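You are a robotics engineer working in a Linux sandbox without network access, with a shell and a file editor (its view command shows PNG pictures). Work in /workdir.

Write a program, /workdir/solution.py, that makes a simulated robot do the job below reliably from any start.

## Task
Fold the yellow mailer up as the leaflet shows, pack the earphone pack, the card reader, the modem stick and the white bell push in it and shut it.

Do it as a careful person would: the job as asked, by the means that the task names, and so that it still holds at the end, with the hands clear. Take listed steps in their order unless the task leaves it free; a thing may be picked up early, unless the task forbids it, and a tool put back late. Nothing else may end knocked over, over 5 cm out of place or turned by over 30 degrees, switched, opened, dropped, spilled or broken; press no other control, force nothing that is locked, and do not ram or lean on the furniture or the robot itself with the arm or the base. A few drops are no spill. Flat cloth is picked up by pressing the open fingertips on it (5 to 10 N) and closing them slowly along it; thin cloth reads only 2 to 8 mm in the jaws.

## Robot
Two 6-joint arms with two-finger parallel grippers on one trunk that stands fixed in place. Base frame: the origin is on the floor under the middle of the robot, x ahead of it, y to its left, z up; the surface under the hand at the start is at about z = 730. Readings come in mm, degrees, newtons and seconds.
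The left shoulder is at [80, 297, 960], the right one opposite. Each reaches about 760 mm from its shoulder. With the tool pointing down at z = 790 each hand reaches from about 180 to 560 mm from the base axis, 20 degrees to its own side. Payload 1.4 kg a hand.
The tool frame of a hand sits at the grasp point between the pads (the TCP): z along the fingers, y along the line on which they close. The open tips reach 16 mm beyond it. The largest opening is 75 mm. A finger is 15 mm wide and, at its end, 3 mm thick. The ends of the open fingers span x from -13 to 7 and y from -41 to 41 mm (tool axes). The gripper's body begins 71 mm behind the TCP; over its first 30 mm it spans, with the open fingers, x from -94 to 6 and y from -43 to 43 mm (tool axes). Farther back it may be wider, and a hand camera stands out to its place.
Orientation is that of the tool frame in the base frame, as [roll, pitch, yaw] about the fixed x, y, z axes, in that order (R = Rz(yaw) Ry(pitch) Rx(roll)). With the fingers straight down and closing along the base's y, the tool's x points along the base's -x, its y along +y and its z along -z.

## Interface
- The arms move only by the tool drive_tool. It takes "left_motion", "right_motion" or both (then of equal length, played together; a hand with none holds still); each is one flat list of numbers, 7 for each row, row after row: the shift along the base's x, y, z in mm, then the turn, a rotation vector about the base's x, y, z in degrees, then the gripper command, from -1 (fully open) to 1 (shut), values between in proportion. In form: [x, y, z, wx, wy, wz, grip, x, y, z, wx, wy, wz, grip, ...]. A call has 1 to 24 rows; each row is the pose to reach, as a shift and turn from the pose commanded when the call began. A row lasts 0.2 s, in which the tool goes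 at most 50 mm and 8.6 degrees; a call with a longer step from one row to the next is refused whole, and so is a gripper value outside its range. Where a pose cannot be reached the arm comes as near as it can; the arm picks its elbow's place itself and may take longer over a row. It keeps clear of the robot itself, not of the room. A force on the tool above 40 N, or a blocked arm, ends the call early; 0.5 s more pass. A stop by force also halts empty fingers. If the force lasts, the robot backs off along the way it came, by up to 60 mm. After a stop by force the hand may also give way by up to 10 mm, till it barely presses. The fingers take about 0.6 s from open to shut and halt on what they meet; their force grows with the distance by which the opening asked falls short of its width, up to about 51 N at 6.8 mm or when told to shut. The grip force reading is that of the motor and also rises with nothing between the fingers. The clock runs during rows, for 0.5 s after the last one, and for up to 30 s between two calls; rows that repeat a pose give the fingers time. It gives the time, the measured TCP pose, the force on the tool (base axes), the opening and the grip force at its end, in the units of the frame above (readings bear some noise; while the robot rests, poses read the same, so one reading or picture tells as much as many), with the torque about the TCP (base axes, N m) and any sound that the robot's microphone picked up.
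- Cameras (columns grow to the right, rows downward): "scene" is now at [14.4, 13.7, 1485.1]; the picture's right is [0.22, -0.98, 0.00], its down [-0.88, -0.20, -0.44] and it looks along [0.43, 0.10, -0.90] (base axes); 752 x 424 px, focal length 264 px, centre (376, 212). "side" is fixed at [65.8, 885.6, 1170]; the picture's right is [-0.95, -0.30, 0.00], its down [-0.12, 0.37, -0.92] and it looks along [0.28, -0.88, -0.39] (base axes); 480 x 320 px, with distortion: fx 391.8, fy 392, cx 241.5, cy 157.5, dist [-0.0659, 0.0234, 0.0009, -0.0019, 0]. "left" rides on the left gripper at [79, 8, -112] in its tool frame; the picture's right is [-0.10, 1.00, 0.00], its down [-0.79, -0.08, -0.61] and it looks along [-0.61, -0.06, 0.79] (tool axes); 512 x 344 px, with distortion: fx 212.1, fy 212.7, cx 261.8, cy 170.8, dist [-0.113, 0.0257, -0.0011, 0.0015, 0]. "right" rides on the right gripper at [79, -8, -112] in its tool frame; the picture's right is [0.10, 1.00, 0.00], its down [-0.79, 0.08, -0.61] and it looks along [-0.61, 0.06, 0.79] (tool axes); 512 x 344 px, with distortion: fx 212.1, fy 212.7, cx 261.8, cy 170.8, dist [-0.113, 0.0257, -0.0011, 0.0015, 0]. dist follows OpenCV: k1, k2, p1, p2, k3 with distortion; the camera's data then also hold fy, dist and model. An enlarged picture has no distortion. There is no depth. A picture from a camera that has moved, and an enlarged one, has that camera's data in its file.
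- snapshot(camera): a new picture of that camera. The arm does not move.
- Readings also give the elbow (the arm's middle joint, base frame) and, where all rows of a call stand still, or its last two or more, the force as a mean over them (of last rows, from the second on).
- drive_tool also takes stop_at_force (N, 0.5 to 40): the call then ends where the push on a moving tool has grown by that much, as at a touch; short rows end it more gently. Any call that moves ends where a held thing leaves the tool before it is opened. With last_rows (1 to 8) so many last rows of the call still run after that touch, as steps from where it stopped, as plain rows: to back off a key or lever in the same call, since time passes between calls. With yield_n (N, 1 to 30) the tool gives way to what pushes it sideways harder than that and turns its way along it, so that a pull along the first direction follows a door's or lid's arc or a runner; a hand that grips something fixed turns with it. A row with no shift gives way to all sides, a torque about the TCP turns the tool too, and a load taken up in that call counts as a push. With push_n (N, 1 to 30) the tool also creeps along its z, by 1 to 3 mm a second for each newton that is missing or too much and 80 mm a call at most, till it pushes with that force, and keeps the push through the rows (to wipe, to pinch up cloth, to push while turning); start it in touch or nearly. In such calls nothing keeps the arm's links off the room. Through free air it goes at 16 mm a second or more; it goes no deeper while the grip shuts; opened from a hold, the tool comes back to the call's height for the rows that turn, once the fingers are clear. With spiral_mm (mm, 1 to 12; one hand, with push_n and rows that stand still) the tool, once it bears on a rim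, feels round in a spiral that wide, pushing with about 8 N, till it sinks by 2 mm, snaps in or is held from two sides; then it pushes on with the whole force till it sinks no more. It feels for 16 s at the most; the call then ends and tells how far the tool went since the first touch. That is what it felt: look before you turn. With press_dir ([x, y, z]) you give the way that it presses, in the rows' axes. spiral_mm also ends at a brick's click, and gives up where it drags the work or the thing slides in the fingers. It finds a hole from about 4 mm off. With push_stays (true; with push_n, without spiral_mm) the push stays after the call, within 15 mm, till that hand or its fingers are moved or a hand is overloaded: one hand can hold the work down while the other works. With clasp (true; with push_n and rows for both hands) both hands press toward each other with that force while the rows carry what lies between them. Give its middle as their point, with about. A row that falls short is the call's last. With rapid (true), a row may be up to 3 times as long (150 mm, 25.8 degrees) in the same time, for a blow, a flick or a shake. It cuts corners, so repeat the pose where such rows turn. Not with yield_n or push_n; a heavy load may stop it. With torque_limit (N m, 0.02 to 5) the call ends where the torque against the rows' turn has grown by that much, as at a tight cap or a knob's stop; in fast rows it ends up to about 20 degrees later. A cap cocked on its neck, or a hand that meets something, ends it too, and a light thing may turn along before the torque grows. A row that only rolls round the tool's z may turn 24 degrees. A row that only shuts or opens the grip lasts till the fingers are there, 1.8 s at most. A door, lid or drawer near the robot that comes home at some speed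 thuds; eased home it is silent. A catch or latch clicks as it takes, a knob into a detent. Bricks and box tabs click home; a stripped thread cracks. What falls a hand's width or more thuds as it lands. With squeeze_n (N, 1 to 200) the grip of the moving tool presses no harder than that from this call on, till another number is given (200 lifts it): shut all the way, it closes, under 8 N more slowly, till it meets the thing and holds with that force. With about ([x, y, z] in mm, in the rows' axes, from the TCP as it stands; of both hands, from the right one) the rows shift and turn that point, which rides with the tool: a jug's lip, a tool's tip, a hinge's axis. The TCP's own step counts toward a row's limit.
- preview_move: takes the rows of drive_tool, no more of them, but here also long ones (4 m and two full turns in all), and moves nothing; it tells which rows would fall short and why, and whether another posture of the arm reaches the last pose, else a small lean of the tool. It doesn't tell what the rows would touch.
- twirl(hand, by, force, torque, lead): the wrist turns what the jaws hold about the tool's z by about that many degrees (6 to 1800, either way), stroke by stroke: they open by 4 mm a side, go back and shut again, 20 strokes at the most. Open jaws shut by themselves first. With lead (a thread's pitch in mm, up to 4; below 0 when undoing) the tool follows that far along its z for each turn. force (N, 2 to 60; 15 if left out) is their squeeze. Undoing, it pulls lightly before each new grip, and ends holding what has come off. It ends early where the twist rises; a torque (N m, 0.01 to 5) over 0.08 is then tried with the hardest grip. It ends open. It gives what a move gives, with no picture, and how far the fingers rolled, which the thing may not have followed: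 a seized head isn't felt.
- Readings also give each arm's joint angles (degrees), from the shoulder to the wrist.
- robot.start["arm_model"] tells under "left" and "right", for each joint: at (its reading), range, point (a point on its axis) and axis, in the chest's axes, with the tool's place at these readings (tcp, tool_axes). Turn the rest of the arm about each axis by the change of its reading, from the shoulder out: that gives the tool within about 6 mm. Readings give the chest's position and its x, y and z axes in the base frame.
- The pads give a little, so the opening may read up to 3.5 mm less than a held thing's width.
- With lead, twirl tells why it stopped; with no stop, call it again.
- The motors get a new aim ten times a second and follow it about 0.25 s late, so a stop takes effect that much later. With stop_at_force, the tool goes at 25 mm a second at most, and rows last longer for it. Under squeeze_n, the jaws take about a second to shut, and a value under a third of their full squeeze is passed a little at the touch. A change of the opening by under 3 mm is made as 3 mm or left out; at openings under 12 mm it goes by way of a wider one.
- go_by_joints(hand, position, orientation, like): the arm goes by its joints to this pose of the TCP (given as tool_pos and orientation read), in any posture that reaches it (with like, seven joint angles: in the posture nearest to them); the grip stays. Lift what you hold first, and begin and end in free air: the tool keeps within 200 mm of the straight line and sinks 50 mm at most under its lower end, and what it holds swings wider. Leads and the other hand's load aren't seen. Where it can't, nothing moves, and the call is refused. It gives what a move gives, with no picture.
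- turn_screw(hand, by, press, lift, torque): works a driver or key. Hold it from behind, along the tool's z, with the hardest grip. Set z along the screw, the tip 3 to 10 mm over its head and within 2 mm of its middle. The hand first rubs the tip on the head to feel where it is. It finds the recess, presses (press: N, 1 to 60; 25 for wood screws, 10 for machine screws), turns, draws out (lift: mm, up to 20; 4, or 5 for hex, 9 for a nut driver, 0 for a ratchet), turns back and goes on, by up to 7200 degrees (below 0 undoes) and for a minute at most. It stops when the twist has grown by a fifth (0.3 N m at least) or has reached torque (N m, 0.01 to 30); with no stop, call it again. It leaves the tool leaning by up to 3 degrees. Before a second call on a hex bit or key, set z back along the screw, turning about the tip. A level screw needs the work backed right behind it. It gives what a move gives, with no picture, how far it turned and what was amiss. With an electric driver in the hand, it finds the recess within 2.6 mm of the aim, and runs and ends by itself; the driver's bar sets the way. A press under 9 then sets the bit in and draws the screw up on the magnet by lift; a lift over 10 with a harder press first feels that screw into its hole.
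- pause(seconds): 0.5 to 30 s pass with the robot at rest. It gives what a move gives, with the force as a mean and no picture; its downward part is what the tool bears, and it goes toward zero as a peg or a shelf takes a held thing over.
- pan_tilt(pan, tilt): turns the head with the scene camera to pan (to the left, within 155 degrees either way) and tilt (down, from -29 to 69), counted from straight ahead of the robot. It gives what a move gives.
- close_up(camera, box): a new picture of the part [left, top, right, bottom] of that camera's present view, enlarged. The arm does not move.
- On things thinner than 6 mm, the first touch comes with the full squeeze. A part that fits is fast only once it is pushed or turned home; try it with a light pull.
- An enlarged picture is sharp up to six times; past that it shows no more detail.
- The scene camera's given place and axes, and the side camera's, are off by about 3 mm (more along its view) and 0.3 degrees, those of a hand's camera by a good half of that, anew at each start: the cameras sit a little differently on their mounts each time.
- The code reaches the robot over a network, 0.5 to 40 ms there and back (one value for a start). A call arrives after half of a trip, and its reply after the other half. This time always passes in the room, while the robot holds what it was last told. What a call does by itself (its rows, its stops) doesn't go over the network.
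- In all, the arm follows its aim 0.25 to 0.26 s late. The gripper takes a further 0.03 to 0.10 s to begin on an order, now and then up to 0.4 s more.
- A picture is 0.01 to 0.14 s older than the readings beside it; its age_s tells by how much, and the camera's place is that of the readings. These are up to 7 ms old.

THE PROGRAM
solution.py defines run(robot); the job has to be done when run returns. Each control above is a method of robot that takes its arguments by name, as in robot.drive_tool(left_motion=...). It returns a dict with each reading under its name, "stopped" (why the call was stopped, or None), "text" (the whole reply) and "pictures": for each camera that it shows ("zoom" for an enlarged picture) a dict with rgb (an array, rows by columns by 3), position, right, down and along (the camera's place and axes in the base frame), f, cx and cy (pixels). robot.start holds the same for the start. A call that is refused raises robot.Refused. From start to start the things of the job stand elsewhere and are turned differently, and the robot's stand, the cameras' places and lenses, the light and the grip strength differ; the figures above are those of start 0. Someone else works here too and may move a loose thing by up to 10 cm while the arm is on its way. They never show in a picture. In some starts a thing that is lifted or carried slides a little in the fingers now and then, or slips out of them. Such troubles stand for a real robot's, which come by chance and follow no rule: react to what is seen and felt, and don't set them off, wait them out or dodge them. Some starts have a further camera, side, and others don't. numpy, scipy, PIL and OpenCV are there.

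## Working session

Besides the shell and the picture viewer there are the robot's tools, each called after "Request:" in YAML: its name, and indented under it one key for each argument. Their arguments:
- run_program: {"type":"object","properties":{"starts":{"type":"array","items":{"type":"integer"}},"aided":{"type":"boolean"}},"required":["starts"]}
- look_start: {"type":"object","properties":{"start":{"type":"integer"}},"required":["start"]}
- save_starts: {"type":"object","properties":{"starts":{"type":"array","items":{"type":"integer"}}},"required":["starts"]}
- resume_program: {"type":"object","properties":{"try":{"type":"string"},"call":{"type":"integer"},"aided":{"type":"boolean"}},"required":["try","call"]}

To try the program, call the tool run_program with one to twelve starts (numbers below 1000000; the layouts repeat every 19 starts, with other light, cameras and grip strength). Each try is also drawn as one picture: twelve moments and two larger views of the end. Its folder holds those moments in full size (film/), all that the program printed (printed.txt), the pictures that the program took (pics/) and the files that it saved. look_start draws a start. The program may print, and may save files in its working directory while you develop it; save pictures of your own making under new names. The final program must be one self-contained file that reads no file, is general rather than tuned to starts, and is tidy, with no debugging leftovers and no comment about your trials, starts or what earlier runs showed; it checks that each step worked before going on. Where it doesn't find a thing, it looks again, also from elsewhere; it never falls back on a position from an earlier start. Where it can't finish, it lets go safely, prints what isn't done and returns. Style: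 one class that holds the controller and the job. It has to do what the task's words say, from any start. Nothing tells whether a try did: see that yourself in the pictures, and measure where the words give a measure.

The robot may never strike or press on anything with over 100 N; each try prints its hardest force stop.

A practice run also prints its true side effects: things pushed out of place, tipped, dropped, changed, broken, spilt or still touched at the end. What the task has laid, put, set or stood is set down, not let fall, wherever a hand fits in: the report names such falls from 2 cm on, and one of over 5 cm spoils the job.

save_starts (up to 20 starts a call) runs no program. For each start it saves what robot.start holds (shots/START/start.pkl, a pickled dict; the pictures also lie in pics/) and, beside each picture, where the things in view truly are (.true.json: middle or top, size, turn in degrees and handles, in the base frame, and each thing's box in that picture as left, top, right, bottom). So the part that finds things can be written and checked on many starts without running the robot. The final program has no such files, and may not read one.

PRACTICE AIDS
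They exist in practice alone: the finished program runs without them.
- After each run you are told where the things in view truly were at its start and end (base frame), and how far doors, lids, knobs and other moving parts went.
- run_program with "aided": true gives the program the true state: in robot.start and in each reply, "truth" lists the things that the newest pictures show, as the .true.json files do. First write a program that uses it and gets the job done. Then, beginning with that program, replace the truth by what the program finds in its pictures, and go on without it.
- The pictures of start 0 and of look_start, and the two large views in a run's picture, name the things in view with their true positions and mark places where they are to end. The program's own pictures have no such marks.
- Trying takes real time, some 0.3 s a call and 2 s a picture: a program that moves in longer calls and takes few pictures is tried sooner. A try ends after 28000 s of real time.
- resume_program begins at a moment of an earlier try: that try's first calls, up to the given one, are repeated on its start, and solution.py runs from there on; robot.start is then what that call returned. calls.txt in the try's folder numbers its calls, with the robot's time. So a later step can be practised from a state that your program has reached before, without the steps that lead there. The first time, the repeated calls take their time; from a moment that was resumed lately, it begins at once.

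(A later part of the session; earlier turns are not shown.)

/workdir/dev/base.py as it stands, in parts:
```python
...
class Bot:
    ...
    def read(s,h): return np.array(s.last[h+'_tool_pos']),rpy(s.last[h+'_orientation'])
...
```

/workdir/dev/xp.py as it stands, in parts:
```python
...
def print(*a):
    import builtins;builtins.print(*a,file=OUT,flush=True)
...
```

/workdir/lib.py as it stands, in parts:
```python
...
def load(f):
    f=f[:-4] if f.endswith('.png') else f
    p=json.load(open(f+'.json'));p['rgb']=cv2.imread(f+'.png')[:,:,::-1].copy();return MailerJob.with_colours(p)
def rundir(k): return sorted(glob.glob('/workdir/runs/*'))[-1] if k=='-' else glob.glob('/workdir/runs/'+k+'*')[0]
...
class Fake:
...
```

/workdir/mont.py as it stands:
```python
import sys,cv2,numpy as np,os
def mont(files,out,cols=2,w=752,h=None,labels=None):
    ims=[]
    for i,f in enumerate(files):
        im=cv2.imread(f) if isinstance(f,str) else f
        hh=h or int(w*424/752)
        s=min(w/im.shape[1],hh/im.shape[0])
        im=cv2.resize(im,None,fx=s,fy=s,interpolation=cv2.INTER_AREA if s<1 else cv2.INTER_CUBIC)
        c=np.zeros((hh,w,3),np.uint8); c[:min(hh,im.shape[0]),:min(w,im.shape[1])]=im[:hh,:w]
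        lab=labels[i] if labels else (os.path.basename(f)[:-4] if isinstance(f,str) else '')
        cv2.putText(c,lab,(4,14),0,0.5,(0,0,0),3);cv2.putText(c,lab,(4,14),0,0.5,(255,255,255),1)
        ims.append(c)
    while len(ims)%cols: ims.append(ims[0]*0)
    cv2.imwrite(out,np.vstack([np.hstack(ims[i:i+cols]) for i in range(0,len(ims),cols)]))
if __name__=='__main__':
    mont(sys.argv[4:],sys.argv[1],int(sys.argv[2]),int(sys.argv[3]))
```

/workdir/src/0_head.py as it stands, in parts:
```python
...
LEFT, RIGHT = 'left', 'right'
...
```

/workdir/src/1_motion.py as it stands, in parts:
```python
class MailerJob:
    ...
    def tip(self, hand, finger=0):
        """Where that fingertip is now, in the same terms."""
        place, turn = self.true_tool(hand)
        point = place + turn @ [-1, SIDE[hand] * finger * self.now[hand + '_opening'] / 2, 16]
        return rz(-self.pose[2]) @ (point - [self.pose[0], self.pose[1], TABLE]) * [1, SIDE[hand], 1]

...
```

```bash
cd /workdir; cat sm.py l.sh rd.py lib.py clr.py; ls runs | tail -12
```

```text
import sys,glob,re,os
for d in sorted(glob.glob('/workdir/runs/'+sys.argv[1]+'*')):
    o=[]
    for l in open(d+'/out.txt'):
        w=l.split()
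        if len(w)<2:continue
        if w[1]=='==':o.append(f'{w[2]}@{w[0]}')
        elif w[1]=='STOP':o.append(f'\n   {w[0]} STOP '+re.sub(r'stopped in row \d+ ','',l[l.index('STOP')+5:].strip())[:70]) if 'left the tool' not in l else 0
        elif w[1]=='HEARD':o.append(f'{w[2]}@{w[0]}')
        elif w[1]=='look' and '!!' in l:o.append(f'[{w[0]} '+l[l.index('!!')+2:].strip()+']') if len(sys.argv)>2 else 0
        elif w[1] in('UNFINISHED','end') or ': ' in l or 'Error' in l:o.append('\n   '+l.strip()[:110])
    print('#',os.path.basename(d),' '.join(o))
#!/bin/bash
# l.sh RUN FROM TO
awk -v a=$2 -v b=$3 '$1>=a && $1<=b' /workdir/runs/$1/out.txt | sed -E 's/ [a-z]+=-?[0-3]\b//g; s/\[ +/[/g; s/  +/ /g; s/, /,/g; s/([0-9])\.[0-9]?([] ])/\1\2/g' | cut -c1-${4:-150}
exec(open('lib.py').read())
L=pickle.load(open(rundir(sys.argv[1])+'/log.pkl','rb'))['log'];s=MailerJob(Fake())
ab=lambda k:''.join(w[0] for w in k.split()[:-1])+k.split()[-1][:2]
for e in L:
    if int(sys.argv[2])<=e['n']<=int(sys.argv[3]) and 'now' in e:
        s.now=e['now'];s.arm=e['arm'];s.pose=e['pose'];o='%d %s t%.0f'%(e['n'],e['kind'][:5],s.now['clock'])
        if e['kind'] in('drive_tool','pause'):
            for h in HANDS:
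                if abs(s.now[h+'_tool_pos'][1])<370:o+=' %s%s F%s o%.1f'%(h[0],s.tip(h).round().astype(int),(rz(-s.pose[2])@s.now[h+'_contact_force']*[1,SIDE[h],1]).round().astype(int),s.now[h+'_opening'])
        if len(sys.argv)>4:o+=' '+str(e['pose'].round())+' '.join('%s=%.0f'%(ab(k),v) for k,v in e['angles'].items() if abs(v)>3)
        print(re.sub(' +',' ',o).replace('[ ','['))
import glob,os,sys,json,pickle
exec(''.join(open(f).read() for f in sorted(glob.glob('/workdir/src/*.py'))))
np.set_printoptions(precision=1,suppress=True,linewidth=200)
from mont import mont
def load(f):
    f=f[:-4] if f.endswith('.png') else f
    p=json.load(open(f+'.json'));p['rgb']=cv2.imread(f+'.png')[:,:,::-1].copy();return MailerJob.with_colours(p)
def rundir(k): return sorted(glob.glob('/workdir/runs/*'))[-1] if k=='-' else glob.glob('/workdir/runs/'+k+'*')[0]
def runlog(k):
    d=rundir(k);L=pickle.load(open(d+'/log.pkl','rb'))['log']
    fs=[f for f in sorted(glob.glob(d+'/pics/*.png')) if not os.path.basename(f).startswith('000')]
    fs.sort(key=lambda f:int(os.path.basename(f).split('_')[0]))
    for e,f in zip([e for e in L if e['kind'] in('snapshot','close_up')],fs):e['file']=f
    return L
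class Fake:
    def __init__(s,k=6): s.start=pickle.load(open(f'/workdir/shots/{k}/start.pkl','rb'))
def ownpic(run,name):
    d=pickle.load(open(rundir(run)+'/log.pkl','rb'))['pics'];p=dict(d[[k for k in d if name in k][0]])
    p['rgb']=cv2.imdecode(np.frombuffer(p.pop('jpg'),np.uint8),1)[:,:,::-1].copy();return MailerJob.with_colours(p)
from lib import *
from scipy.spatial import cKDTree
def grid(xs,ys,hs): return np.array([[x,y,16-h] for x in xs for y in ys for h in hs],float)
ls=np.linspace
def parts(o):
    tip=[];root=[]
    for s in(1,-1):
        for h in range(0,63,6):
            (tip if h<=42 else root).append(grid(ls(-7-.75*h,5,2+h//12),[s*o/2,s*(o/2+3+.37*h)],[h]))
        root.append(grid(ls(-90,6,9),s*ls(o/2,o/2+28,3),[68,84]));root.append(grid([-70],s*ls(o/2,o/2+28,3),[62]));root.append(grid(ls(-90,6,9),s*ls(o/2-40,o/2,3),[76]))
    body=[grid(ls(-94,6,9),ls(-43,43,8),[87,102])]+[np.array([[-44+29*cos(a),29*sin(a),16-h] for a in range(0,360,40)]) for h in range(110,220,15)]
    return dict(tip=np.vstack(tip),root=np.vstack(root),body=np.vstack(body),cam=np.vstack([grid([64,94],[-22,0,22],[113,143]),grid(ls(-10,60,6),[0],[135])]))
SPH=np.array([[cos(a)*cos(b),sin(a)*cos(b),sin(b)] for a in range(0,360,45) for b in(-60,-20,20,60)])
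def free_ik(hand, place, rotation, joints):
    """Joint angles near the given ones that bring the tool to this pose."""
    for _ in range(40):
        at, turn, points, axes = chain(hand, joints)
        miss = np.r_[place - at, 200 * np.radians(rotvec(rotation @ turn.T))]
        if np.abs(miss).max() < 0.05:
            break
        jacobian = np.vstack([np.cross(axes, at - points).T, 200 * axes.T])
        step = np.degrees(np.linalg.solve(jacobian.T @ jacobian + 25 * np.eye(6), jacobian.T @ miss))
        joints = joints + step * min(1, 20 / np.abs(step).max())
    return joints


J=MailerJob(Fake())
def cloud(h,a):
    p=a.point-a.rotation@[-1,a.shift,16];q=free_ik(h,p,a.rotation,np.array([30,30,70,60,90,0.]));at,R,pts,ax=chain(h,q)
    C={k:v@a.rotation.T+p for k,v in parts(a.opening).items()}
    C['arm']=np.vstack([pts[4]+42*SPH]+[pts[3]+t*(pts[2]-pts[3])+38*SPH for t in ls(0,1,7)])
    return C,q,(np.minimum(q-JOINT_LOW,JOINT_HIGH-q).min() if np.linalg.norm(at-p)<1 else -99)
def dist(name,fr,P):
    R,t=fr[name];L=(P-t)@R;O=PANELS[name].outline;a=O;b=np.roll(O,-1,0);d=L[:,None,:2]-a
    u=np.clip((d*(b-a)).sum(2)/((b-a)**2).sum(1),0,1);e=np.linalg.norm(d-u[...,None]*(b-a),axis=2).min(1)*~inside(O,L[:,:2])
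    return np.hypot(e,L[:,2]).min()-1.5
def check(h,a,ang,other=None,touch=(),low=True):
    C,q,m=cloud(h,a);fr=panel_frames(J.pose,ang);o={'jl':m}
    for k,P in C.items():
        for n in PANELS:
            if not(k=='tip' and any(t in n for t in touch)) and (k!='tip' or fr[n][0][2,2]<.999):o[k+'/'+n]=dist(n,fr,P)
        if k!='tip':o[k+'/table']=P[:,2].min()-TABLE
        o[k+'/slab']=np.hypot(np.maximum(P[:,0]-165,0),np.maximum(np.abs(P[:,2]-838)-38,0)).min()-15
    if other is not None:
        D=np.vstack(list(cloud(OTHER[h],other)[0].values()));o['hands']=cKDTree(D).query(np.vstack(list(C.values())))[0].min()-20
    return o
def worst(o,n=3): return ' '.join(f'{k}={v:.0f}' for k,v in sorted(o.items(),key=lambda x:x[1])[:n])
def path(h,items,other=None,touch=()):
    o={}
    for a,ang in items:
        for k,v in check(h,a,ang,other,touch).items():o[k]=min(o.get(k,999),v)
    return o
def on(name,ang,xy,off=0):
    """point on a panel, in the mailer's frame; off>0 is beyond the outer face"""
    R,t=panel_frames([0,0,0],ang)[name];return R@[*xy,-1.5-off]+t-[0,0,TABLE]
def search(fun,opts,n=6):
    R=[(min(o.values()),x,worst(o)) for x in opts for o in [fun(x)]]
    for r in sorted(R,key=lambda r:-r[0])[:n]:print('  ',r[1],r[2])
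import itertools
prod=itertools.product
061_start4
062_start4
063_start4
064_start4
065_start4
066_start4
067_start0
067_start11
067_start13
067_start15
067_start5
067_start6
```

View /workdir/v/a.png

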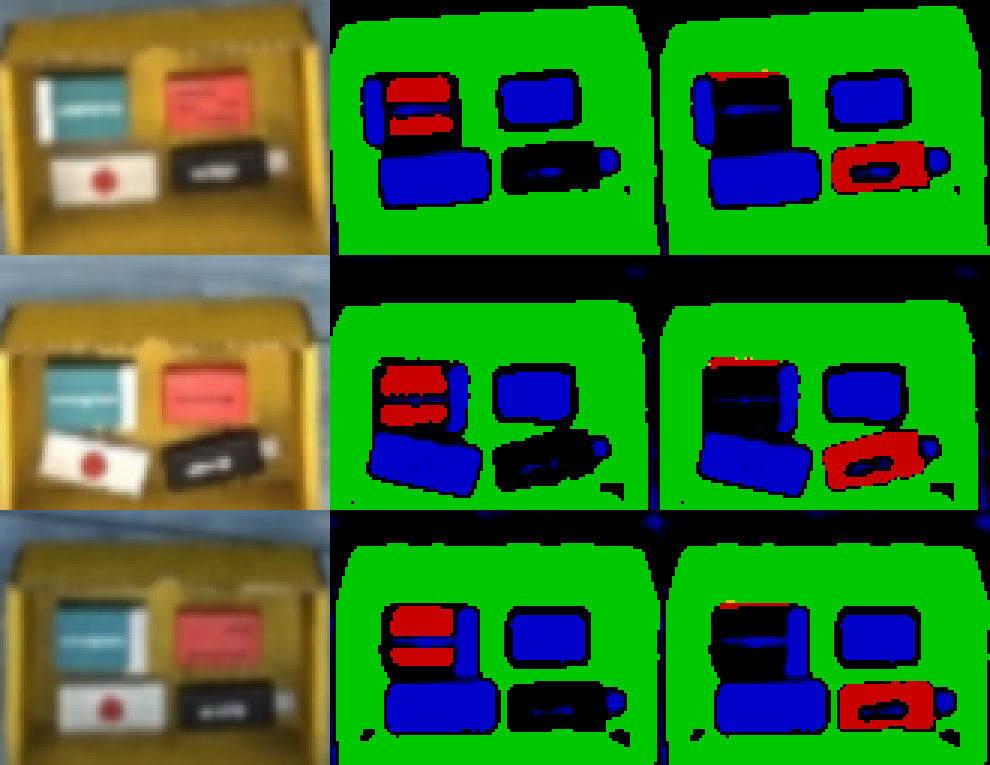

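```bash
cd /workdir && python3 sm.py 067; ./l.sh 067_start13 39 140 130 | head -70
```

```text
# 067_start0 s0@31 s1@58 slid@71 
   100 STOP (left hand): the force on the tool passed its limit at 40 N (the re [] 
   100 starting the walls: stopped in row 10 (left hand): the force on the tool passed its limit at 40 N (the rea started@108 s2@146 s3@214 first@241 click,@253 second@260 click,@280 s4@294 s5@394 wings@440 
   504 UNFINISHED folding the tuck flap did not work 
   504 end t=757 real=1497
# 067_start11 s0@31 
   43 setting the white bell push aside: the white bell push is not under the hand 
   56 setting the white bell push aside: the white bell push is not under the hand 
   69 setting the white bell push aside: the white bell push is not under the hand 
   82 setting the white bell push aside: the white bell push is not under the hand 
   89 UNFINISHED setting the white bell push aside did not work 
   89 end t=76 real=89
# 067_start13 s0@31 s1@39 slid@65 
   94 STOP (right hand): the force on the tool passed its limit at 40 N (the r [] 
   94 starting the walls: stopped in row 10 (right hand): the force on the tool passed its limit at 40 N (the rea slid@102 slid@121 slid@139 slid@157 slid@175 slid@195 
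   214 UNFINISHED starting the walls did not work 
   214 end t=355 real=726
# 067_start15 s0@31 s1@78 slid@78 started@111 s2@148 s3@216 first@243 
   250 STOP (right hand): the force on the tool passed its limit at 40 N (the r [] 
   250 rolling the side walls: stopped in row 14 (right hand): the force on the tool passed its limit at 40 N (th 
   261 placing the box: the fingers closed beside the card 
   270 placing the box: the fingers closed beside the card 
   279 placing the box: the fingers closed beside the card 
   285 rolling the side walls: placing the box did not work 
   294 placing the box: the fingers closed beside the card 
   303 placing the box: the fingers closed beside the card 
   312 placing the box: the fingers closed beside the card 
   318 rolling the side walls: placing the box did not work 
   327 placing the box: the fingers closed beside the card 
   336 placing the box: the fingers closed beside the card 
   345 placing the box: the fingers closed beside the card 
   351 rolling the side walls: placing the box did not work 
   357 UNFINISHED rolling the side walls did not work 
   357 end t=528 real=791
# 067_start5 s0@31 s1@94 
   126 STOP None ["row 5 (row 5: the arm can't take that pose from this posture; s 
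   126 laying out the blank: a pose was out of reach 
   129 STOP (right hand): the force on the tool passed its limit at 40 N (the re [ slid@145 started@186 s2@224 s3@293 first@319 click,@331 second@338 click,@352 s4@366 s5@467 wings@514 flap@536 s6@552 
   552 end t=800 real=1478
# 067_start6 s0@31 s1@77 slid@77 started@113 s2@183 s3@252 first@278 click,@287 
   290 STOP (right hand): the force on the tool passed its limit at 42 N (the re [ 
   290 rolling the side walls: stopped in row 2 (right hand): the force on the tool passed its limit at 42 N (the first@301 click,@310 second@315 s4@323 
   594 UNFINISHED the earphone pack was not found 
   594 end t=799 real=1290
39 == s1 t=27 M[453,-25,731],27,t0 
42 landed l [129 120 0] F [-2 4 5] o0 M[455,-25,732],27,t0 
42 landed r [134 116 10] F [5 0 9] o0 M[455,-25,732],27,t0 
43 slid l [168 98 -1] F [8 -4 6] o0 M[442,-20,732],25,t0 
43 slid r [150 124 2 ] F [10 1 7] o0 M[442,-20,732],25,t0 
47 settled l [164 101 -4] F [7 -2 12] o0 M[440,-20,732],25,t0 
47 settled r [146 123 -1 ] F [-4 1 12] o0 M[440,-20,732],25,t0 
52 look [-4 -1 0] M[429,-26,732],28,t0 !!fr=6/-0
55 landed l [130 118 0] F [-1 1 7] o0 M[429,-26,732],28,t0 
55 landed r [130 119 8] F [-7 0 10] o0 M[429,-26,732],28,t0 
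56 slid l [152 105 -0] F [9 -6 3] o0 M[429,-26,732],28,t0 
56 slid r [143 125 2] F [9 2 8] o0 M[429,-26,732],28,t0 
60 settled l [149 108 -3] F [6 -3 10] o0 M[426,-25,732],28,t0 
60 settled r [138 121 -0] F [5 1 10] o0 M[426,-25,732],28,t0 
65 look [-3 0 -1] M[422,-28,732],30,t0 !!rfea=-6/0
65 == slid t=66 M[422,-28,732],30,t0 
68 hold l [109 25 2] F [3 0 21] o0 M[422,-28,732],30,t0 
70 table r [-134 78 -0] F [-1 0 7] o66 M[422,-28,732],30,t0 
72 down 8 r [-123 78 -0] F [-2 2 5] o66 M[422,-28,732],30,t0 
73 pushed 12 r [-121 80 3] F [-8 2 -2] o67 M[422,-28,732],30,t1 
74 lift r [-113 82 50] F [-1 0 -1] o64 M[425,-28,746],30,t13 ba=13 fr=5
75 lift r [-61 74 120] F [8 1 -1] o64 M[423,-29,734],30,t3
76 off r [-138 78 35] F [3 0 -3] o64 M[423,-29,734],30,t3
77 hook r [-120 72 9] F [-6 0 -4] o46 M[423,-29,735],30,t3
78 shelf r [-92 69 59] F [-2 0 -1] o20 M[427,-27,754],30,t21 ba=20 fr=4
79 pinched r [-85 68 72] F [-3 1 4] o3 M[428,-27,754],30,t21 ba=21 fr=13
80 stood r [-59 66 43] F [-8 0 7] o3 M[425,-29,731],31,t0 fr=91
87 carried r [-45 62 42] F [0 0 10] o3 M[401,2,732],1,t0 ba=4 fr=83
90 hold l [104 22 3] F [-1 3 21] o0 M[400,2,731],1,t0 fr=83
91 swung r [33 64 151] F [-7 2 -3] o3 M[431,3,785],1,t60 ba=60 fr=34
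94 STOP stopped in row 10 (right hand): the force on the tool passed its limit at 40 N (the r []
94 starting the walls: stopped in row 10 (right hand): the force on the tool passed its limit at 40 N (the readings are from after
102 look [-4 0 0] M[400,-3,732],2,t0 
102 == slid t=135 M[400,-3,732],2,t0
107 carried r [-62 63 34] F [4 -1 2] o2 M[376,-4,734],0,t2 ba=24 fr=87
110 hold l [108 28 3 ] F [0 2 21] o0 M[376,-4,734],-1,t2 fr=87
111 swung r [33 69 150] F [-8 4 -5] o2 M[420,-6,794],0,t73 ba=70 fr=23
115 carried r [-60 66 36] F [-2 3 1] o2 M[377,-6,735],0,t3 ba=29 fr=86
121 look [-2 0 0] M[374,-5,732],0,t0 
121 == slid t=172 M[374,-5,732],0,t0
125 carried l [-60 63 35] F [2 -3 -1] o2 M[375,-1,733],-1,t1 ba=28 fr=88
128 hold r [108 25 1] F [4 0 20] o0 M[375,-1,733],-1,t1 fr=88
129 swung l [29 63 152] F [-9 2 -3] o2 M[417,-2,793],-1,t72 ba=69 fr=24
133 carried l [-61 67 35] F [-2 3 0] o2 M[379,7,733],1,t1 ba=28 fr=88
139 look [-3 0 0] M[375,2,732],1,t0 
139 == slid t=208 M[375,2,732],1,t0
```

```bash
cd /workdir && ./l.sh 067_start5 94 190 110; ./l.sh 067_start0 58 108 110
```

```text
94 == s1 t=84 M[239,-113,731],-38,t0 
98 landed l [136 117 1] F [-5 2 8] o0 M[239,-113,731],-38,t0 
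98 landed r [130 121 0] F [0 2 8] o0 M[239,-113,731],-38,t0 
99 slid l [140 136 3] F [1 -1 6] o0 M[299,-84,732],-31,t0 
99 slid r [139 107 -0 ] F [-2 8 5] o0 M[299,-84,732],-31,t0 
103 settled l [143 131 4] F [7 3 5] o0 M[298,-83,732],-31,t0 
103 settled r [137 111 -0] F [1 -4 10] o0 M[298,-83,732],-31,t0 
108 look [-2 -1 0] M[297,-81,732],-32,t0 !!rbea=-6/0
112 landed l [134 119 1] F [-7 2 6] o0 M[297,-81,732],-32,t0 
112 landed r [129 120 -0 ] F [2 -1 6] o0 M[297,-81,732],-32,t0 
113 slid l [147 122 4] F [-1 -1 6] o0 M[317,-70,732],-39,t0 
113 slid r [131 120 -0] F [2 4 7] o0 M[317,-70,732],-39,t0 
117 settled l [147 122 3] F [-2 -2 9] o0 M[317,-68,732],-39,t0 
117 settled r [130 118 0] F [0 1 4] o0 M[317,-68,732],-39,t0 
122 look [-1 1 0] M[317,-68,732],-39,t0 !!lfea=-8/0 rfea=29/0
125 landed l [133 118 2] F [-5 1 6] o0 M[317,-68,732],-39,t0 
125 landed r [129 122 -0] F [0 1 8] o0 M[317,-68,732],-39,t0 
126 STOP None ["row 5 (row 5: the arm can't take that pose from this posture; short by 0 mm and 0 degrees)"]
126 laying out the blank: a pose was out of reach
129 STOP stopped in row 2 (right hand): the force on the tool passed its limit at 40 N (the re []
134 look [-2 2 0] M[319,-70,732],-34,t0 !!lfea=-6/-0 rfea=29/0
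138 landed l [134 119 2] F [7 -1 6] o0 M[319,-70,732],-34,t0
138 landed r [130 121 0] F [1 -2 6] o0 M[319,-70,732],-34,t0
139 slid l [153 116 17] F [-2 0 8] o0 M[326,-67,732],-37,t0
139 slid r [133 119 0] F [6 -2 4] o0 M[326,-67,732],-37,t0
140 settled l [131 119 -10] F [0 -1 6] o0 M[327,-66,732],-38,t0
140 settled r [131 120 0] F [3 2 5] o0 M[327,-66,732],-38,t0
145 look [-2 2 0] M[327,-65,732],-38,t0 !!lfea=-8/0 rfea=28/0
145 == slid t=160 M[327,-65,732],-38,t0
148 hold r [105 30 2] F [2 2 24] o0 M[327,-65,732],-38,t0
151 table l [-135 80 -1] F [2 1 8] o65 M[327,-65,732],-38,t0
153 down 8 l [-123 80 -0] F [-4 0 8] o65 M[327,-65,732],-38,t0
154 pushed 12 l [-121 80 -0] F [-7 1 0] o66 M[327,-65,732],-38,t0
155 lift l [-114 81 45] F [-3 1 -1] o66 M[329,-65,745],-39,t12 ba=12 fr=5
156 lift l [-62 73 118] F [3 0 -1] o65 M[328,-64,736],-39,t4 ba=4
157 off l [-137 80 37 ] F [5 0 -2] o65 M[328,-64,736],-39,t4 ba=4
158 hook l [-118 70 7 ] F [-5 -2 -5] o45 M[328,-64,736],-39,t4 ba=4
159 shelf l [-91 69 59] F [-3 1 5] o20 M[332,-67,754],-39,t22 ba=21
160 pinched l [-85 69 69] F [-4 2 5] o3 M[333,-66,754],-39,t21 ba=20 fr=14
161 stood l [-58 70 43] F [-9 -1 9] o3 M[329,-64,731],-39,t0 fr=90
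168 carried l [-45 63 42] F [5 -5 13] o3 M[337,-12,735],-1,t2 ba=5 fr=84
171 hold r [102 25 2] F [0 3 22] o0 M[335,-10,731],-2,t0 fr=84
172 swung l [32 58 152] F [-7 -2 -3] o3 M[367,-11,786],-2,t62 ba=62 fr=32
180 carried l [-51 64 42] F [2 0 9] o3 M[392,-3,732],1,t0 ba=26 fr=86
186 look [-2 0 0] M[387,-3,732],0,t0 !!lbea=-8/1 rbea=-4/1
186 == started t=235 M[387,-3,732],0,t0
189 hold r [17 61 2] F [-1 3 23] o0 M[387,-3,731],0,t0 ba=25 fr=54
58 == s1 t=51 M[350,101,731],-24,t0 
61 landed l [131 118 -0] F [-2 1 5] o0 M[350,101,731],-24,t0 
61 landed r [130 119 -0] F [1 -1 8] o0 M[350,101,731],-24,t0 
62 slid l [133 112 -0] F [-11 2 4] o0 M[357,77,732],-28,t0 
62 slid r [125 94 -0] F [-2 -10 7] o0 M[357,77,732],-28,t0 
66 settled l [132 116 -0] F [-1 -2 5] o0 M[357,77,732],-28,t0 
66 settled r [123 97 -2] F [-4 -10 14] o0 M[357,77,732],-28,t0 
71 look [0 -2 0] M[356,77,732],-27,t0 !!lfea=-6/0
71 == slid t=70 M[356,77,732],-27,t0 
74 hold r [106 27 0] F [2 1 23] o0 M[356,77,732],-27,t0 
76 table l [-135 79 -0] F [-2 -1 8] o64 M[356,77,732],-27,t0 
78 down 8 l [-123 79 -0] F [-4 2 6] o65 M[356,77,732],-27,t0 
79 pushed 12 l [-121 80 1] F [-10 3 -3] o65 M[356,77,732],-27,t0 
80 lift l [-114 81 47 ] F [-3 0 -1] o65 M[358,77,745],-27,t13 ba=13 fr=5
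81 lift l [-68 75 119 ] F [2 0 0] o64 M[356,77,736],-27,t4 ba=4
82 off l [-137 79 37] F [6 -1 -3] o64 M[356,77,736],-27,t4 ba=4
83 hook l [-120 72 7] F [-6 -1 -1] o46 M[356,78,736],-28,t4 ba=4
84 shelf l [-93 69 61] F [-1 0 -2] o20 M[361,76,755],-28,t23 ba=22
85 pinched l [-81 69 72] F [-3 -2 5] o3 M[362,77,754],-28,t21 ba=21 fr=21
86 stood l [-60 67 40] F [-5 0 8] o3 M[357,78,731],-28,t0 fr=91
93 carried l [-52 66 41] F [4 2 5] o3 M[378,5,732],0,t0 ba=6 fr=85
96 hold r [104 27 1] F [0 3 22] o0 M[375,3,732],0,t0 fr=86
97 swung l [28 68 152 ] F [-11 4 -3] o3 M[410,3,787],0,t65 ba=65 fr=30 li=4
100 STOP stopped in row 10 (left hand): the force on the tool passed its limit at 40 N (the re []
100 starting the walls: stopped in row 10 (left hand): the force on the tool passed its limit at 40 N (the rea
108 look [1 -3 0] M[387,4,732],-2,t0 !!rbea=10/0
108 == started t=138 M[387,4,732],-2,t0 
```

```bash
cd /workdir && python3 rd.py 067_start0 440 464; ./l.sh 067_start0 440 504 | sed -E 's/ (l|r)(in|ou|to|fea|bea)=[0-9]+//g'; python3 rd.py 067_start5 514 552; ./l.sh 067_start5 514 552 | sed -E 's/ (l|r)(in|ou|to|fea|bea)=[0-9]+//g'
```

```text
440 close t639
441 drive t643 r[-61 83 78] F[-3 1 2] o35.9
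442 drive t644 r[-61 45 38] F[-5 3 2] o35.9
443 drive t645 r[-61 44 38] F[0 1 1] o2.2
444 drive t646 r[-62 45 35] F[2 1 17] o2.2
445 drive t649 l[53 54 261] F[10 -3 4] o36.3 r[-62 45 35] F[2 0 15] o2.2
446 drive t650 l[54 22 217] F[-10 5 -3] o36.3 r[-62 45 35] F[1 1 16] o2.2
447 drive t652 l[54 22 215] F[-3 1 0] o2.2 r[-63 45 35] F[1 1 16] o2.2
448 drive t657 l[19 26 188] F[0 -3 8] o2.2 r[-63 44 35] F[2 1 16] o2.2
449 drive t658 l[19 25 187] F[0 -1 7] o2.2 r[-63 44 35] F[0 0 16] o2.2
450 drive t659 l[16 24 185] F[0 0 9] o2.2 r[-63 44 35] F[0 1 16] o2.2
451 drive t660 l[14 24 171] F[-4 3 9] o11.5 r[-63 44 35] F[0 2 15] o2.2
452 drive t662 l[18 25 164] F[-3 1 5] o18.5 r[-63 44 35] F[1 1 14] o2.2
453 drive t663 l[0 36 99] F[-1 0 0] o27.8 r[-63 44 35] F[0 2 16] o2.2
454 drive t664 l[-9 47 76] F[-1 -1 -2] o27.8 r[-63 44 35] F[1 1 16] o2.2
455 pause t669 l[-9 47 76] F[-1 0 -2] o27.8 r[-63 44 35] F[2 1 15] o2.2
456 drive t671 l[20 22 182] F[0 -2 -7] o33.7 r[-63 44 35] F[1 1 16] o2.2
457 drive t675 l[-22 120 239] F[-9 1 -4] o74.7 r[-63 44 35] F[0 0 15] o2.2
458 drive t676 l[-21 120 239] F[-6 0 -2] o74.7 r[-60 43 39] F[-1 0 -3] o2.2
459 drive t677 l[-21 120 239] F[-4 0 -3] o74.7 r[-60 43 39] F[0 0 -2] o30.3
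460 drive t678 l[-21 120 239] F[-6 1 -3] o74.7 r[-63 112 113] F[1 -1 -3] o30.3
461 drive t681
462 close t681
463 drive t685 r[-61 81 77] F[1 1 3] o36.3
464 drive t686 r[-61 46 37] F[-2 3 3] o36.3
440 look [0 -4 0] M[418,-2,731],1,t0 lwi=96 rwi=95 !!lfea=96/90
440 == wings t=639 M[418,-2,731],1,t0 lwi=96 rwi=95
449 bent l [18 24 187] F [0 -1 7] o2 M[420,-2,731],1,t0 fl=76 fr=90 lwi=96 li=8 rwi=95
454 over l [-0 45 87] F [-1 -1 -2] o28 M[420,-2,732],1,t0 fr=90 lwi=95
462 look [0 -3 0] M[420,-2,731],1,t0 lwi=95 rwi=95 
470 bent l [17 21 188] F [0 -1 8] o2 M[421,-2,731],1,t0 fl=80 fr=90 lwi=95 li=4 rwi=95
475 over l [-3 46 84] F [-2 -1 -4] o28 M[421,-2,732],1,t0 fr=90 lwi=95
483 look [0 -3 0] M[421,-1,731],1,t0 lwi=95 rwi=95 
491 bent l [17 22 187] F [0 -2 8] o2 M[423,-1,731],1,t0 fl=80 fr=90 lwi=95 li=4 rwi=95
496 over l [-3 46 84] F [-2 0 -3] o28 M[423,-1,732],1,t0 fr=90 lwi=95
504 look [0 -4 0] M[423,0,731],1,t0 lwi=95 rwi=95 
504 UNFINISHED folding the tuck flap did not work
504 end t=757 real=1497
514 close t726
515 drive t731 r[-62 85 77] F[3 2 1] o36.4
516 drive t732 r[-62 47 38] F[-5 4 2] o36.4
517 drive t733 r[-61 46 38] F[-4 2 1] o2.3
518 drive t734 r[-62 47 36] F[2 2 18] o2.3
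519 drive t737 l[49 53 261] F[5 1 2] o36.3 r[-63 47 36] F[0 2 16] o2.3
520 drive t738 l[52 23 215] F[-8 5 -2] o36.3 r[-63 47 36] F[1 1 16] o2.3
521 drive t739 l[52 22 214] F[-6 3 1] o2.1 r[-63 47 36] F[0 2 15] o2.3
522 drive t745 l[19 25 188] F[0 0 8] o2.1 r[-63 47 36] F[0 2 16] o2.3
523 drive t745 l[18 25 186] F[1 -1 9] o2.1 r[-63 47 36] F[0 0 15] o2.3
524 drive t747 l[16 25 184] F[0 0 8] o2.1 r[-63 47 36] F[1 2 15] o2.3
525 drive t748 l[15 26 167] F[-1 1 9] o14.7 r[-63 47 36] F[1 1 16] o2.3
526 drive t750 l[19 26 165] F[-3 1 4] o18.7 r[-63 47 36] F[1 2 15] o2.3
527 drive t751 l[21 26 157] F[-4 2 6] o26.3 r[-63 47 36] F[0 2 16] o2.3
528 drive t752 l[23 26 157] F[-4 2 7] o26.4 r[-63 47 36] F[0 2 15] o2.3
529 pause t757 l[23 26 157] F[-4 2 7] o26.4 r[-63 47 36] F[1 2 16] o2.3
530 drive t759 l[23 21 187] F[-1 0 -5] o34.2 r[-63 47 36] F[0 1 17] o2.3
531 drive t763 l[-21 121 239] F[-9 0 -4] o75.0 r[-63 47 36] F[1 0 17] o2.3
532 drive t764 l[-21 121 239] F[-5 0 -1] o75.0 r[-61 45 39] F[2 0 -4] o2.3
533 drive t765 l[-21 121 239] F[-4 0 -2] o75.0 r[-60 45 39] F[1 0 -3] o30.4
534 drive t766 l[-21 121 239] F[-5 0 -2] o75.0 r[-63 112 113] F[-4 -1 -2] o30.4
535 drive t768
536 close t768
537 drive t772 l[58 104 249] F[5 0 1] o75.0
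538 drive t774 l[34 45 183] F[-10 0 -2] o75.0
539 drive t775 l[33 45 174] F[1 0 4] o57.3
540 drive t777 l[19 45 161] F[9 1 2] o51.7
541 drive t779 l[11 45 153] F[5 1 3] o43.2
542 drive t781 l[-5 45 141] F[4 1 3] o43.2
543 drive t783 l[-24 46 121] F[3 0 0] o43.2
544 drive t785 l[-37 46 99] F[0 0 4] o42.6
545 drive t787 l[-43 47 83] F[0 1 5] o42.2
546 drive t790 l[-45 44 88] F[-1 -1 -1] o54.9
547 drive t793 l[-57 47 74] F[-3 1 3] o57.9
548 drive t795 l[-57 47 71] F[-6 1 8] o57.6
549 drive t796 l[-58 48 70] F[0 1 14] o57.6
550 drive t798 l[-40 116 158] F[-1 -1 -2] o57.9
551 drive t800
552 close t800
514 look [-2 0 0] M[410,0,731],0,t0 lwi=96 rwi=99 
514 == wings t=726 M[410,0,731],0,t0 lwi=96 rwi=99
523 bent l [18 25 185] F [1 -1 9] o2 M[411,0,731],0,t0 ba=89 fl=76 fr=90 lwi=96 li=8 rwi=99
528 over l [27 26 169] F [-4 2 7] o26 M[411,0,731],0,t0 fl=116 fr=90 lwi=96 li=6 rwi=99
536 look [-2 1 0] M[411,0,731],0,t0 lwi=96 rwi=99 !!rbea=96/90
536 == flap t=768 M[411,0,731],0,t0 lwi=96 rwi=99
539 roll5 l [32 44 174] F [1 0 4] o57 M[411,0,731],0,t0 ba=90 fl=79 lwi=96 li=8 rwi=99
540 roll8 l [19 44 160] F [9 1 2] o52 M[411,0,731],0,t0 ba=91 fl=98 lwi=96 li=16 rwi=99
541 roll11 l [11 44 152] F [5 1 3] o43 M[411,0,731],0,t0 ba=91 fl=112 lwi=96 li=20 rwi=99
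542 roll25 l [-5 44 140] F [4 1 3] o43 M[411,0,731],0,t0 ba=91 fl=114 fr=90 lwi=96 li=31
543 roll42 l [-24 45 121] F [3 0 0] o43 M[411,0,731],0,t0 ba=91 fl=113 fr=90 lwi=96 li=46
544 roll56 l [-36 46 98] F [0 0 4] o43 M[412,0,731],0,t0 ba=91 fl=111 fr=90 lwi=96 li=61
545 roll67 l [-43 46 83 ] F [0 1 5] o42 M[412,0,731],0,t0 ba=91 fl=109 fr=90 lwi=96 li=70
545 tucked l [-43 46 83 ] F [0 1 5] o42 M[412,0,731],0,t0 ba=91 fl=109 fr=90 lwi=96 li=70
549 shut l [-29 48 64] F [0 1 14] o58 M[414,0,731],-1,t0 ba=91 fl=88 fr=89 lwi=96 li=91
552 look [-2 0 0] M[414,0,731],-1,t0 lwi=96 rwi=99 !!rbea=96/90 rwi=80/99
552 == s6 t=800 M[414,0,731],-1,t0 lwi=96 rwi=99
552 end t=800 real=1478
```

```bash
cd /workdir && for r in 0 5 6 15; do echo "# $r"; awk '/== started/{f=1} /== s4/{f=0} f' runs/067_start$r/out.txt | grep -E "creased|look|back|b54|b170|clamped|lifted" | sed -E 's/ (l|r)(fea|bea)=-?[0-9]+//g; s/M\[[0-9,-]*\],//; s/\[ +/[/g; s/  +/ /g; s/([0-9])\.[0-9]?([] ])/\1\2/g; s/!!.*//' | awk '$1<290' | grep -E "li=|b54|back" | cut -c1-120; done
```

```text
# 0
174 creased 160 r41 [-0 1] l [55 57 44] F [-5 5 1] o0 M[388, 4, 732],-2,t0 ba=64 lwi=1 li=6
208 creased 155 r40 [-0 1] r [63 59 47] F [-5 6 1] o0 M[388, 4, 732],-2,t0 ba=60 li=6
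223 b54 l [13 62 90] F [-2 6 -2] o62 M[388, -3, 731],-3,t0 fr=89 lin=15 lou=91 lto=46 lwi=1
228 back r [56 106 135 ] F [10 2 0] o40 M[376, -7, 734],-9,t1 ba=82 lin=11 lou=92 lto=45 lwi=1 li=6 rwi=1
231 b170 l [13 96 13] F [-3 1 4] o17 M[377, -4, 731],-9,t0 ba=82 fr=82 lin=104 lou=89 lto=69 li=7 rwi=1
233 clamped l [14 92 12] F [2 -2 3] o9 M[383, -3, 731],-5,t0 ba=83 fr=83 lin=111 lou=90 lto=69 lwi=1 li=6
247 b54 r [15 61 92 ] F [2 4 -2] o61 M[387, 2, 734],-2,t2 lin=111 lou=90 lto=69 rin=12 rou=90 rto=54
# 5
252 creased 161 r42 [-0 1] l [56 56 44] F [-6 6 1] o0 M[387, -3, 732],0,t0 ba=63 lwi=1 li=6
287 creased 161 r40 [0 2] r [67 58 45] F [-6 6 1] o0 M[387, -3, 732],0,t0 ba=61 li=6 rwi=1
# 6
211 creased 159 r42 [0 0] l [54 56 43] F [-4 5 1] o0 M[376, 4, 732],1,t0 ba=64 lwi=1 li=5
246 creased 161 r40 [0 2] r [67 57 45] F [-7 7 2] o0 M[377, 4, 732],1,t0 ba=59 li=5
261 b54 l [15 62 92] F [-1 4 -1] o61 M[378, -1, 731],0,t0 fr=89 lin=14 lou=90 lto=45 lwi=1
266 back r [50 105 132] F [9 0 0] o40 M[374, -10, 731],-2,t0 ba=90 lin=9 lou=90 lto=44 lwi=1 li=5 rwi=1
268 b170 l [13 91 18] F [-4 -1 10] o20 M[371, -10, 731],-2,t0 ba=89 fr=84 lin=87 lou=89 lto=80 lwi=1 li=5 rwi=1
270 clamped l [16 88 19] F [-2 0 4] o9 M[377, -9, 733],-1,t1 ba=89 fr=83 lin=110 lou=90 lto=70 lwi=1 li=5
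284 b54 r [16 62 91] F [-1 3 -2] o61 M[384, -1, 732],1,t0 lin=110 lou=90 lto=70 rin=13 rou=90 rto=48
# 15
176 creased 160 r41 [0 1] l [55 57 44] F [-6 5 1] o0 M[376, 2, 732],0,t0 ba=63 lwi=1 li=6
210 creased 156 r40 [-0 1] r [64 59 47] F [-6 5 2] o0 M[376, 2, 732],0,t0 ba=60 li=6 rwi=1
225 b54 l [14 60 92] F [-2 3 -5] o62 M[377, -4, 731],-1,t0 fr=88 lin=13 lou=90 lto=45 lwi=1
230 back r [50 105 131 ] F [8 0 0] o40 M[374, -10, 731],-3,t0 ba=90 lin=9 lou=90 lto=45 lwi=1 li=7 rwi=2
233 b170 l [10 100 9 ] F [1 -1 1] o19 M[376, -9, 731],-3,t0 fr=83 lin=109 lou=90 lto=69 lwi=1 li=7 rwi=2
235 clamped l [9 99 10] F [2 0 1] o9 M[379, 4, 734],-2,t2 ba=91 fr=83 lin=110 lou=90 lto=70 lwi=1 li=5
249 b54 r [44 102 81] F [2 22 -2] o64 M[399, 39, 738],7,t4 lin=107 lou=90 lto=73 rin=-8 rou=77 rto=-8
258 look [7 -41 3] M[402, 57, 731],11,t0 fl=-1 lin=107 lou=90 lto=72 lwi=1 li=5 rto=1 
267 look [6 -41 3] M[409, 57, 731],11,t0 fl=-1 lin=107 lou=90 lto=72 lwi=1 li=5 rto=1 
276 look [6 -38 4] M[415, 57, 731],11,t0 fl=-1 lin=107 lou=90 lto=72 lwi=1 li=5 rto=1 
285 look [6 -37 4] M[421, 57, 731],12,t0 fl=-1 lin=107 lou=90 lto=72 lwi=1 li=5 rto=1 
```

```bash
cd /workdir && for r in 0 5 6 15; do echo "# $r"; awk '/== started/{f=1} /== s2/{print; f=0} f' runs/067_start$r/out.txt | grep -E "creased|look" | sed -E 's/ (l|r)(fea|bea)=-?[0-9]+//g; s/\[ +/[/g; s/  +/ /g' | cut -c1-160; done; python3 - <<'E'
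exec(open('lib.py').read())
for r,a,b in(('067_start15',130,146),('067_start0',128,144)):
  L=pickle.load(open(rundir(r)+'/log.pkl','rb'))['log'];s=MailerJob(Fake())
  for e in L:
    if a<=e['n']<=b and 'now' in e:
        s.now=e['now'];s.arm=e['arm'];s.pose=e['pose'];t=s.tip(LEFT,1)-[61.5,0,1.5]
        print(e['n'],e['kind'][:5],'ang %.0f r %.0f y %.0f'%(np.degrees(np.arctan2(t[2],t[0])),np.hypot(t[0],t[2]),t[1]),np.round(s.now['left_contact_force']))
E
```

```text
# 0
122 creased 139 r48 [0.2 7.4] l [-26.3 48.4 33.9] F [-4 -1 7] o35 M[388, 4, 731],-2,t0 ba=27 fr=138
128 look [0 -3 0] M[388, 4, 732],-2,t0 !!rbea=6/0
140 creased 148 r146 [0.5 1.5] l [-62. 104.5 80. ] F [6 0 3] o40 M[388, 4, 732],-2,t0 fl=1 lwi=10
146 look [-1 -3 0] M[388, 4, 732],-2,t0 lwi=1 
# 5
200 creased 139 r47 [1.2 6.6] l [-27.4 47.3 33.2] F [-7 1 6] o35 M[387, -3, 731],0,t0 ba=25 fr=137
206 look [-1 0 0] M[388, -3, 732],0,t0 !!lbea=-7/1/1
218 creased 149 r147 [0.5 1.4] l [-63.1 103.9 78.9] F [2 3 5] o40 M[387, -3, 732],0,t0 lwi=10 rwi=1
224 look [-1 0 0] M[387, -3, 732],0,t0 lwi=1 rwi=1 
# 6
127 creased 139 r47 [0.3 6.7] l [-26.8 45.9 33.9] F [-3 -1 7] o35 M[376, 3, 731],1,t0 ba=27 fr=138
133 look [33 -1 0] M[384, 4, 760],1,t27 !!lbea=27/1/1
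141 creased 140 r44 [-0.8 1.2] l [-28.6 52. 30.7] F [0 0 0] o35 M[376, 4, 732],1,t0 ba=27 fr=70 rwi=1
147 look [4 -2 0] M[376, 4, 732],1,t0 !!lbea=-4/1/-1
159 creased 138 r46 [0.5 4.7] l [-28.4 46.5 33.4] F [-8 1 6] o35 M[376, 4, 731],1,t0 ba=27 fr=137
165 look [4 -2 0] M[376, 4, 732],1,t0 
177 creased 148 r147 [0.1 1.6] l [-62.3 105.4 80.1] F [3 3 5] o40 M[376, 4, 731],1,t0 lwi=11 rwi=1
183 look [4 -2 0] M[376, 4, 732],1,t0 lwi=1 rwi=1 
# 15
124 creased 139 r49 [-0.3 6. ] l [-26. 48. 34.7] F [-5 1 7] o35 M[376, 1, 731],0,t0 ba=29 fr=138
130 look [-1 -4 0] M[376, 1, 732],0,t0 !!lbea=-6/0
142 creased 149 r147 [0.1 1.5] l [-63.8 104.9 78.5] F [2 2 4] o40 M[376, 2, 731],0,t0 lwi=11 rwi=1
148 look [-2 -4 0] M[376, 2, 732],0,t0 lwi=1 rwi=1 
130 close ang 130 r 216 y 443 [-5. -3. -2.]
131 drive ang 130 r 216 y 442 [-4. -2. -2.]
132 drive ang 130 r 216 y 442 [-3. -2. -2.]
133 drive ang 130 r 216 y 442 [-4. -1. -2.]
134 drive ang 20 r 194 y 129 [-8.  1.  1.]
135 drive ang 13 r 198 y 120 [-4.  4.  3.]
136 drive ang 36 r 181 y 114 [ 5.  4. -0.]
137 drive ang 55 r 153 y 109 [15.  1.  2.]
138 drive ang 75 r 143 y 104 [10. -1.  0.]
139 drive ang 95 r 145 y 104 [8. 0. 0.]
140 drive ang 117 r 148 y 106 [7. 1. 2.]
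141 drive ang 137 r 150 y 105 [7. 1. 0.]
142 drive ang 148 r 147 y 105 [2. 2. 4.]
143 pause ang 149 r 147 y 105 [1. 2. 4.]
144 drive ang 66 r 153 y 107 [-10.   0.  -1.]
145 drive ang 72 r 219 y 174 [-4. -1. -2.]
146 drive ang 72 r 219 y 174 [-3. -1. -2.]
128 close ang 135 r 235 y 433 [-6. -3. -2.]
129 drive ang 135 r 235 y 434 [-3. -2. -1.]
130 drive ang 135 r 235 y 434 [-4. -2. -2.]
131 drive ang 135 r 235 y 434 [-3. -1. -2.]
132 drive ang 14 r 202 y 142 [10.  1. -2.]
133 drive ang 9 r 208 y 127 [4. 4. 2.]
134 drive ang 31 r 188 y 123 [-1.  4.  0.]
135 drive ang 48 r 166 y 124 [3. 6. 2.]
136 drive ang 69 r 135 y 110 [14. -0.  0.]
137 drive ang 88 r 145 y 104 [ 8. -0.  0.]
138 drive ang 110 r 147 y 105 [8. 0. 1.]
139 drive ang 131 r 148 y 105 [ 7.  1. -0.]
140 drive ang 148 r 146 y 105 [6. 0. 3.]
141 pause ang 148 r 147 y 105 [5. 0. 2.]
142 drive ang 66 r 154 y 105 [-15.   0.  -1.]
143 drive ang 72 r 228 y 172 [-4. -1. -1.]
144 drive ang 72 r 228 y 172 [-7. -1. -2.]
```

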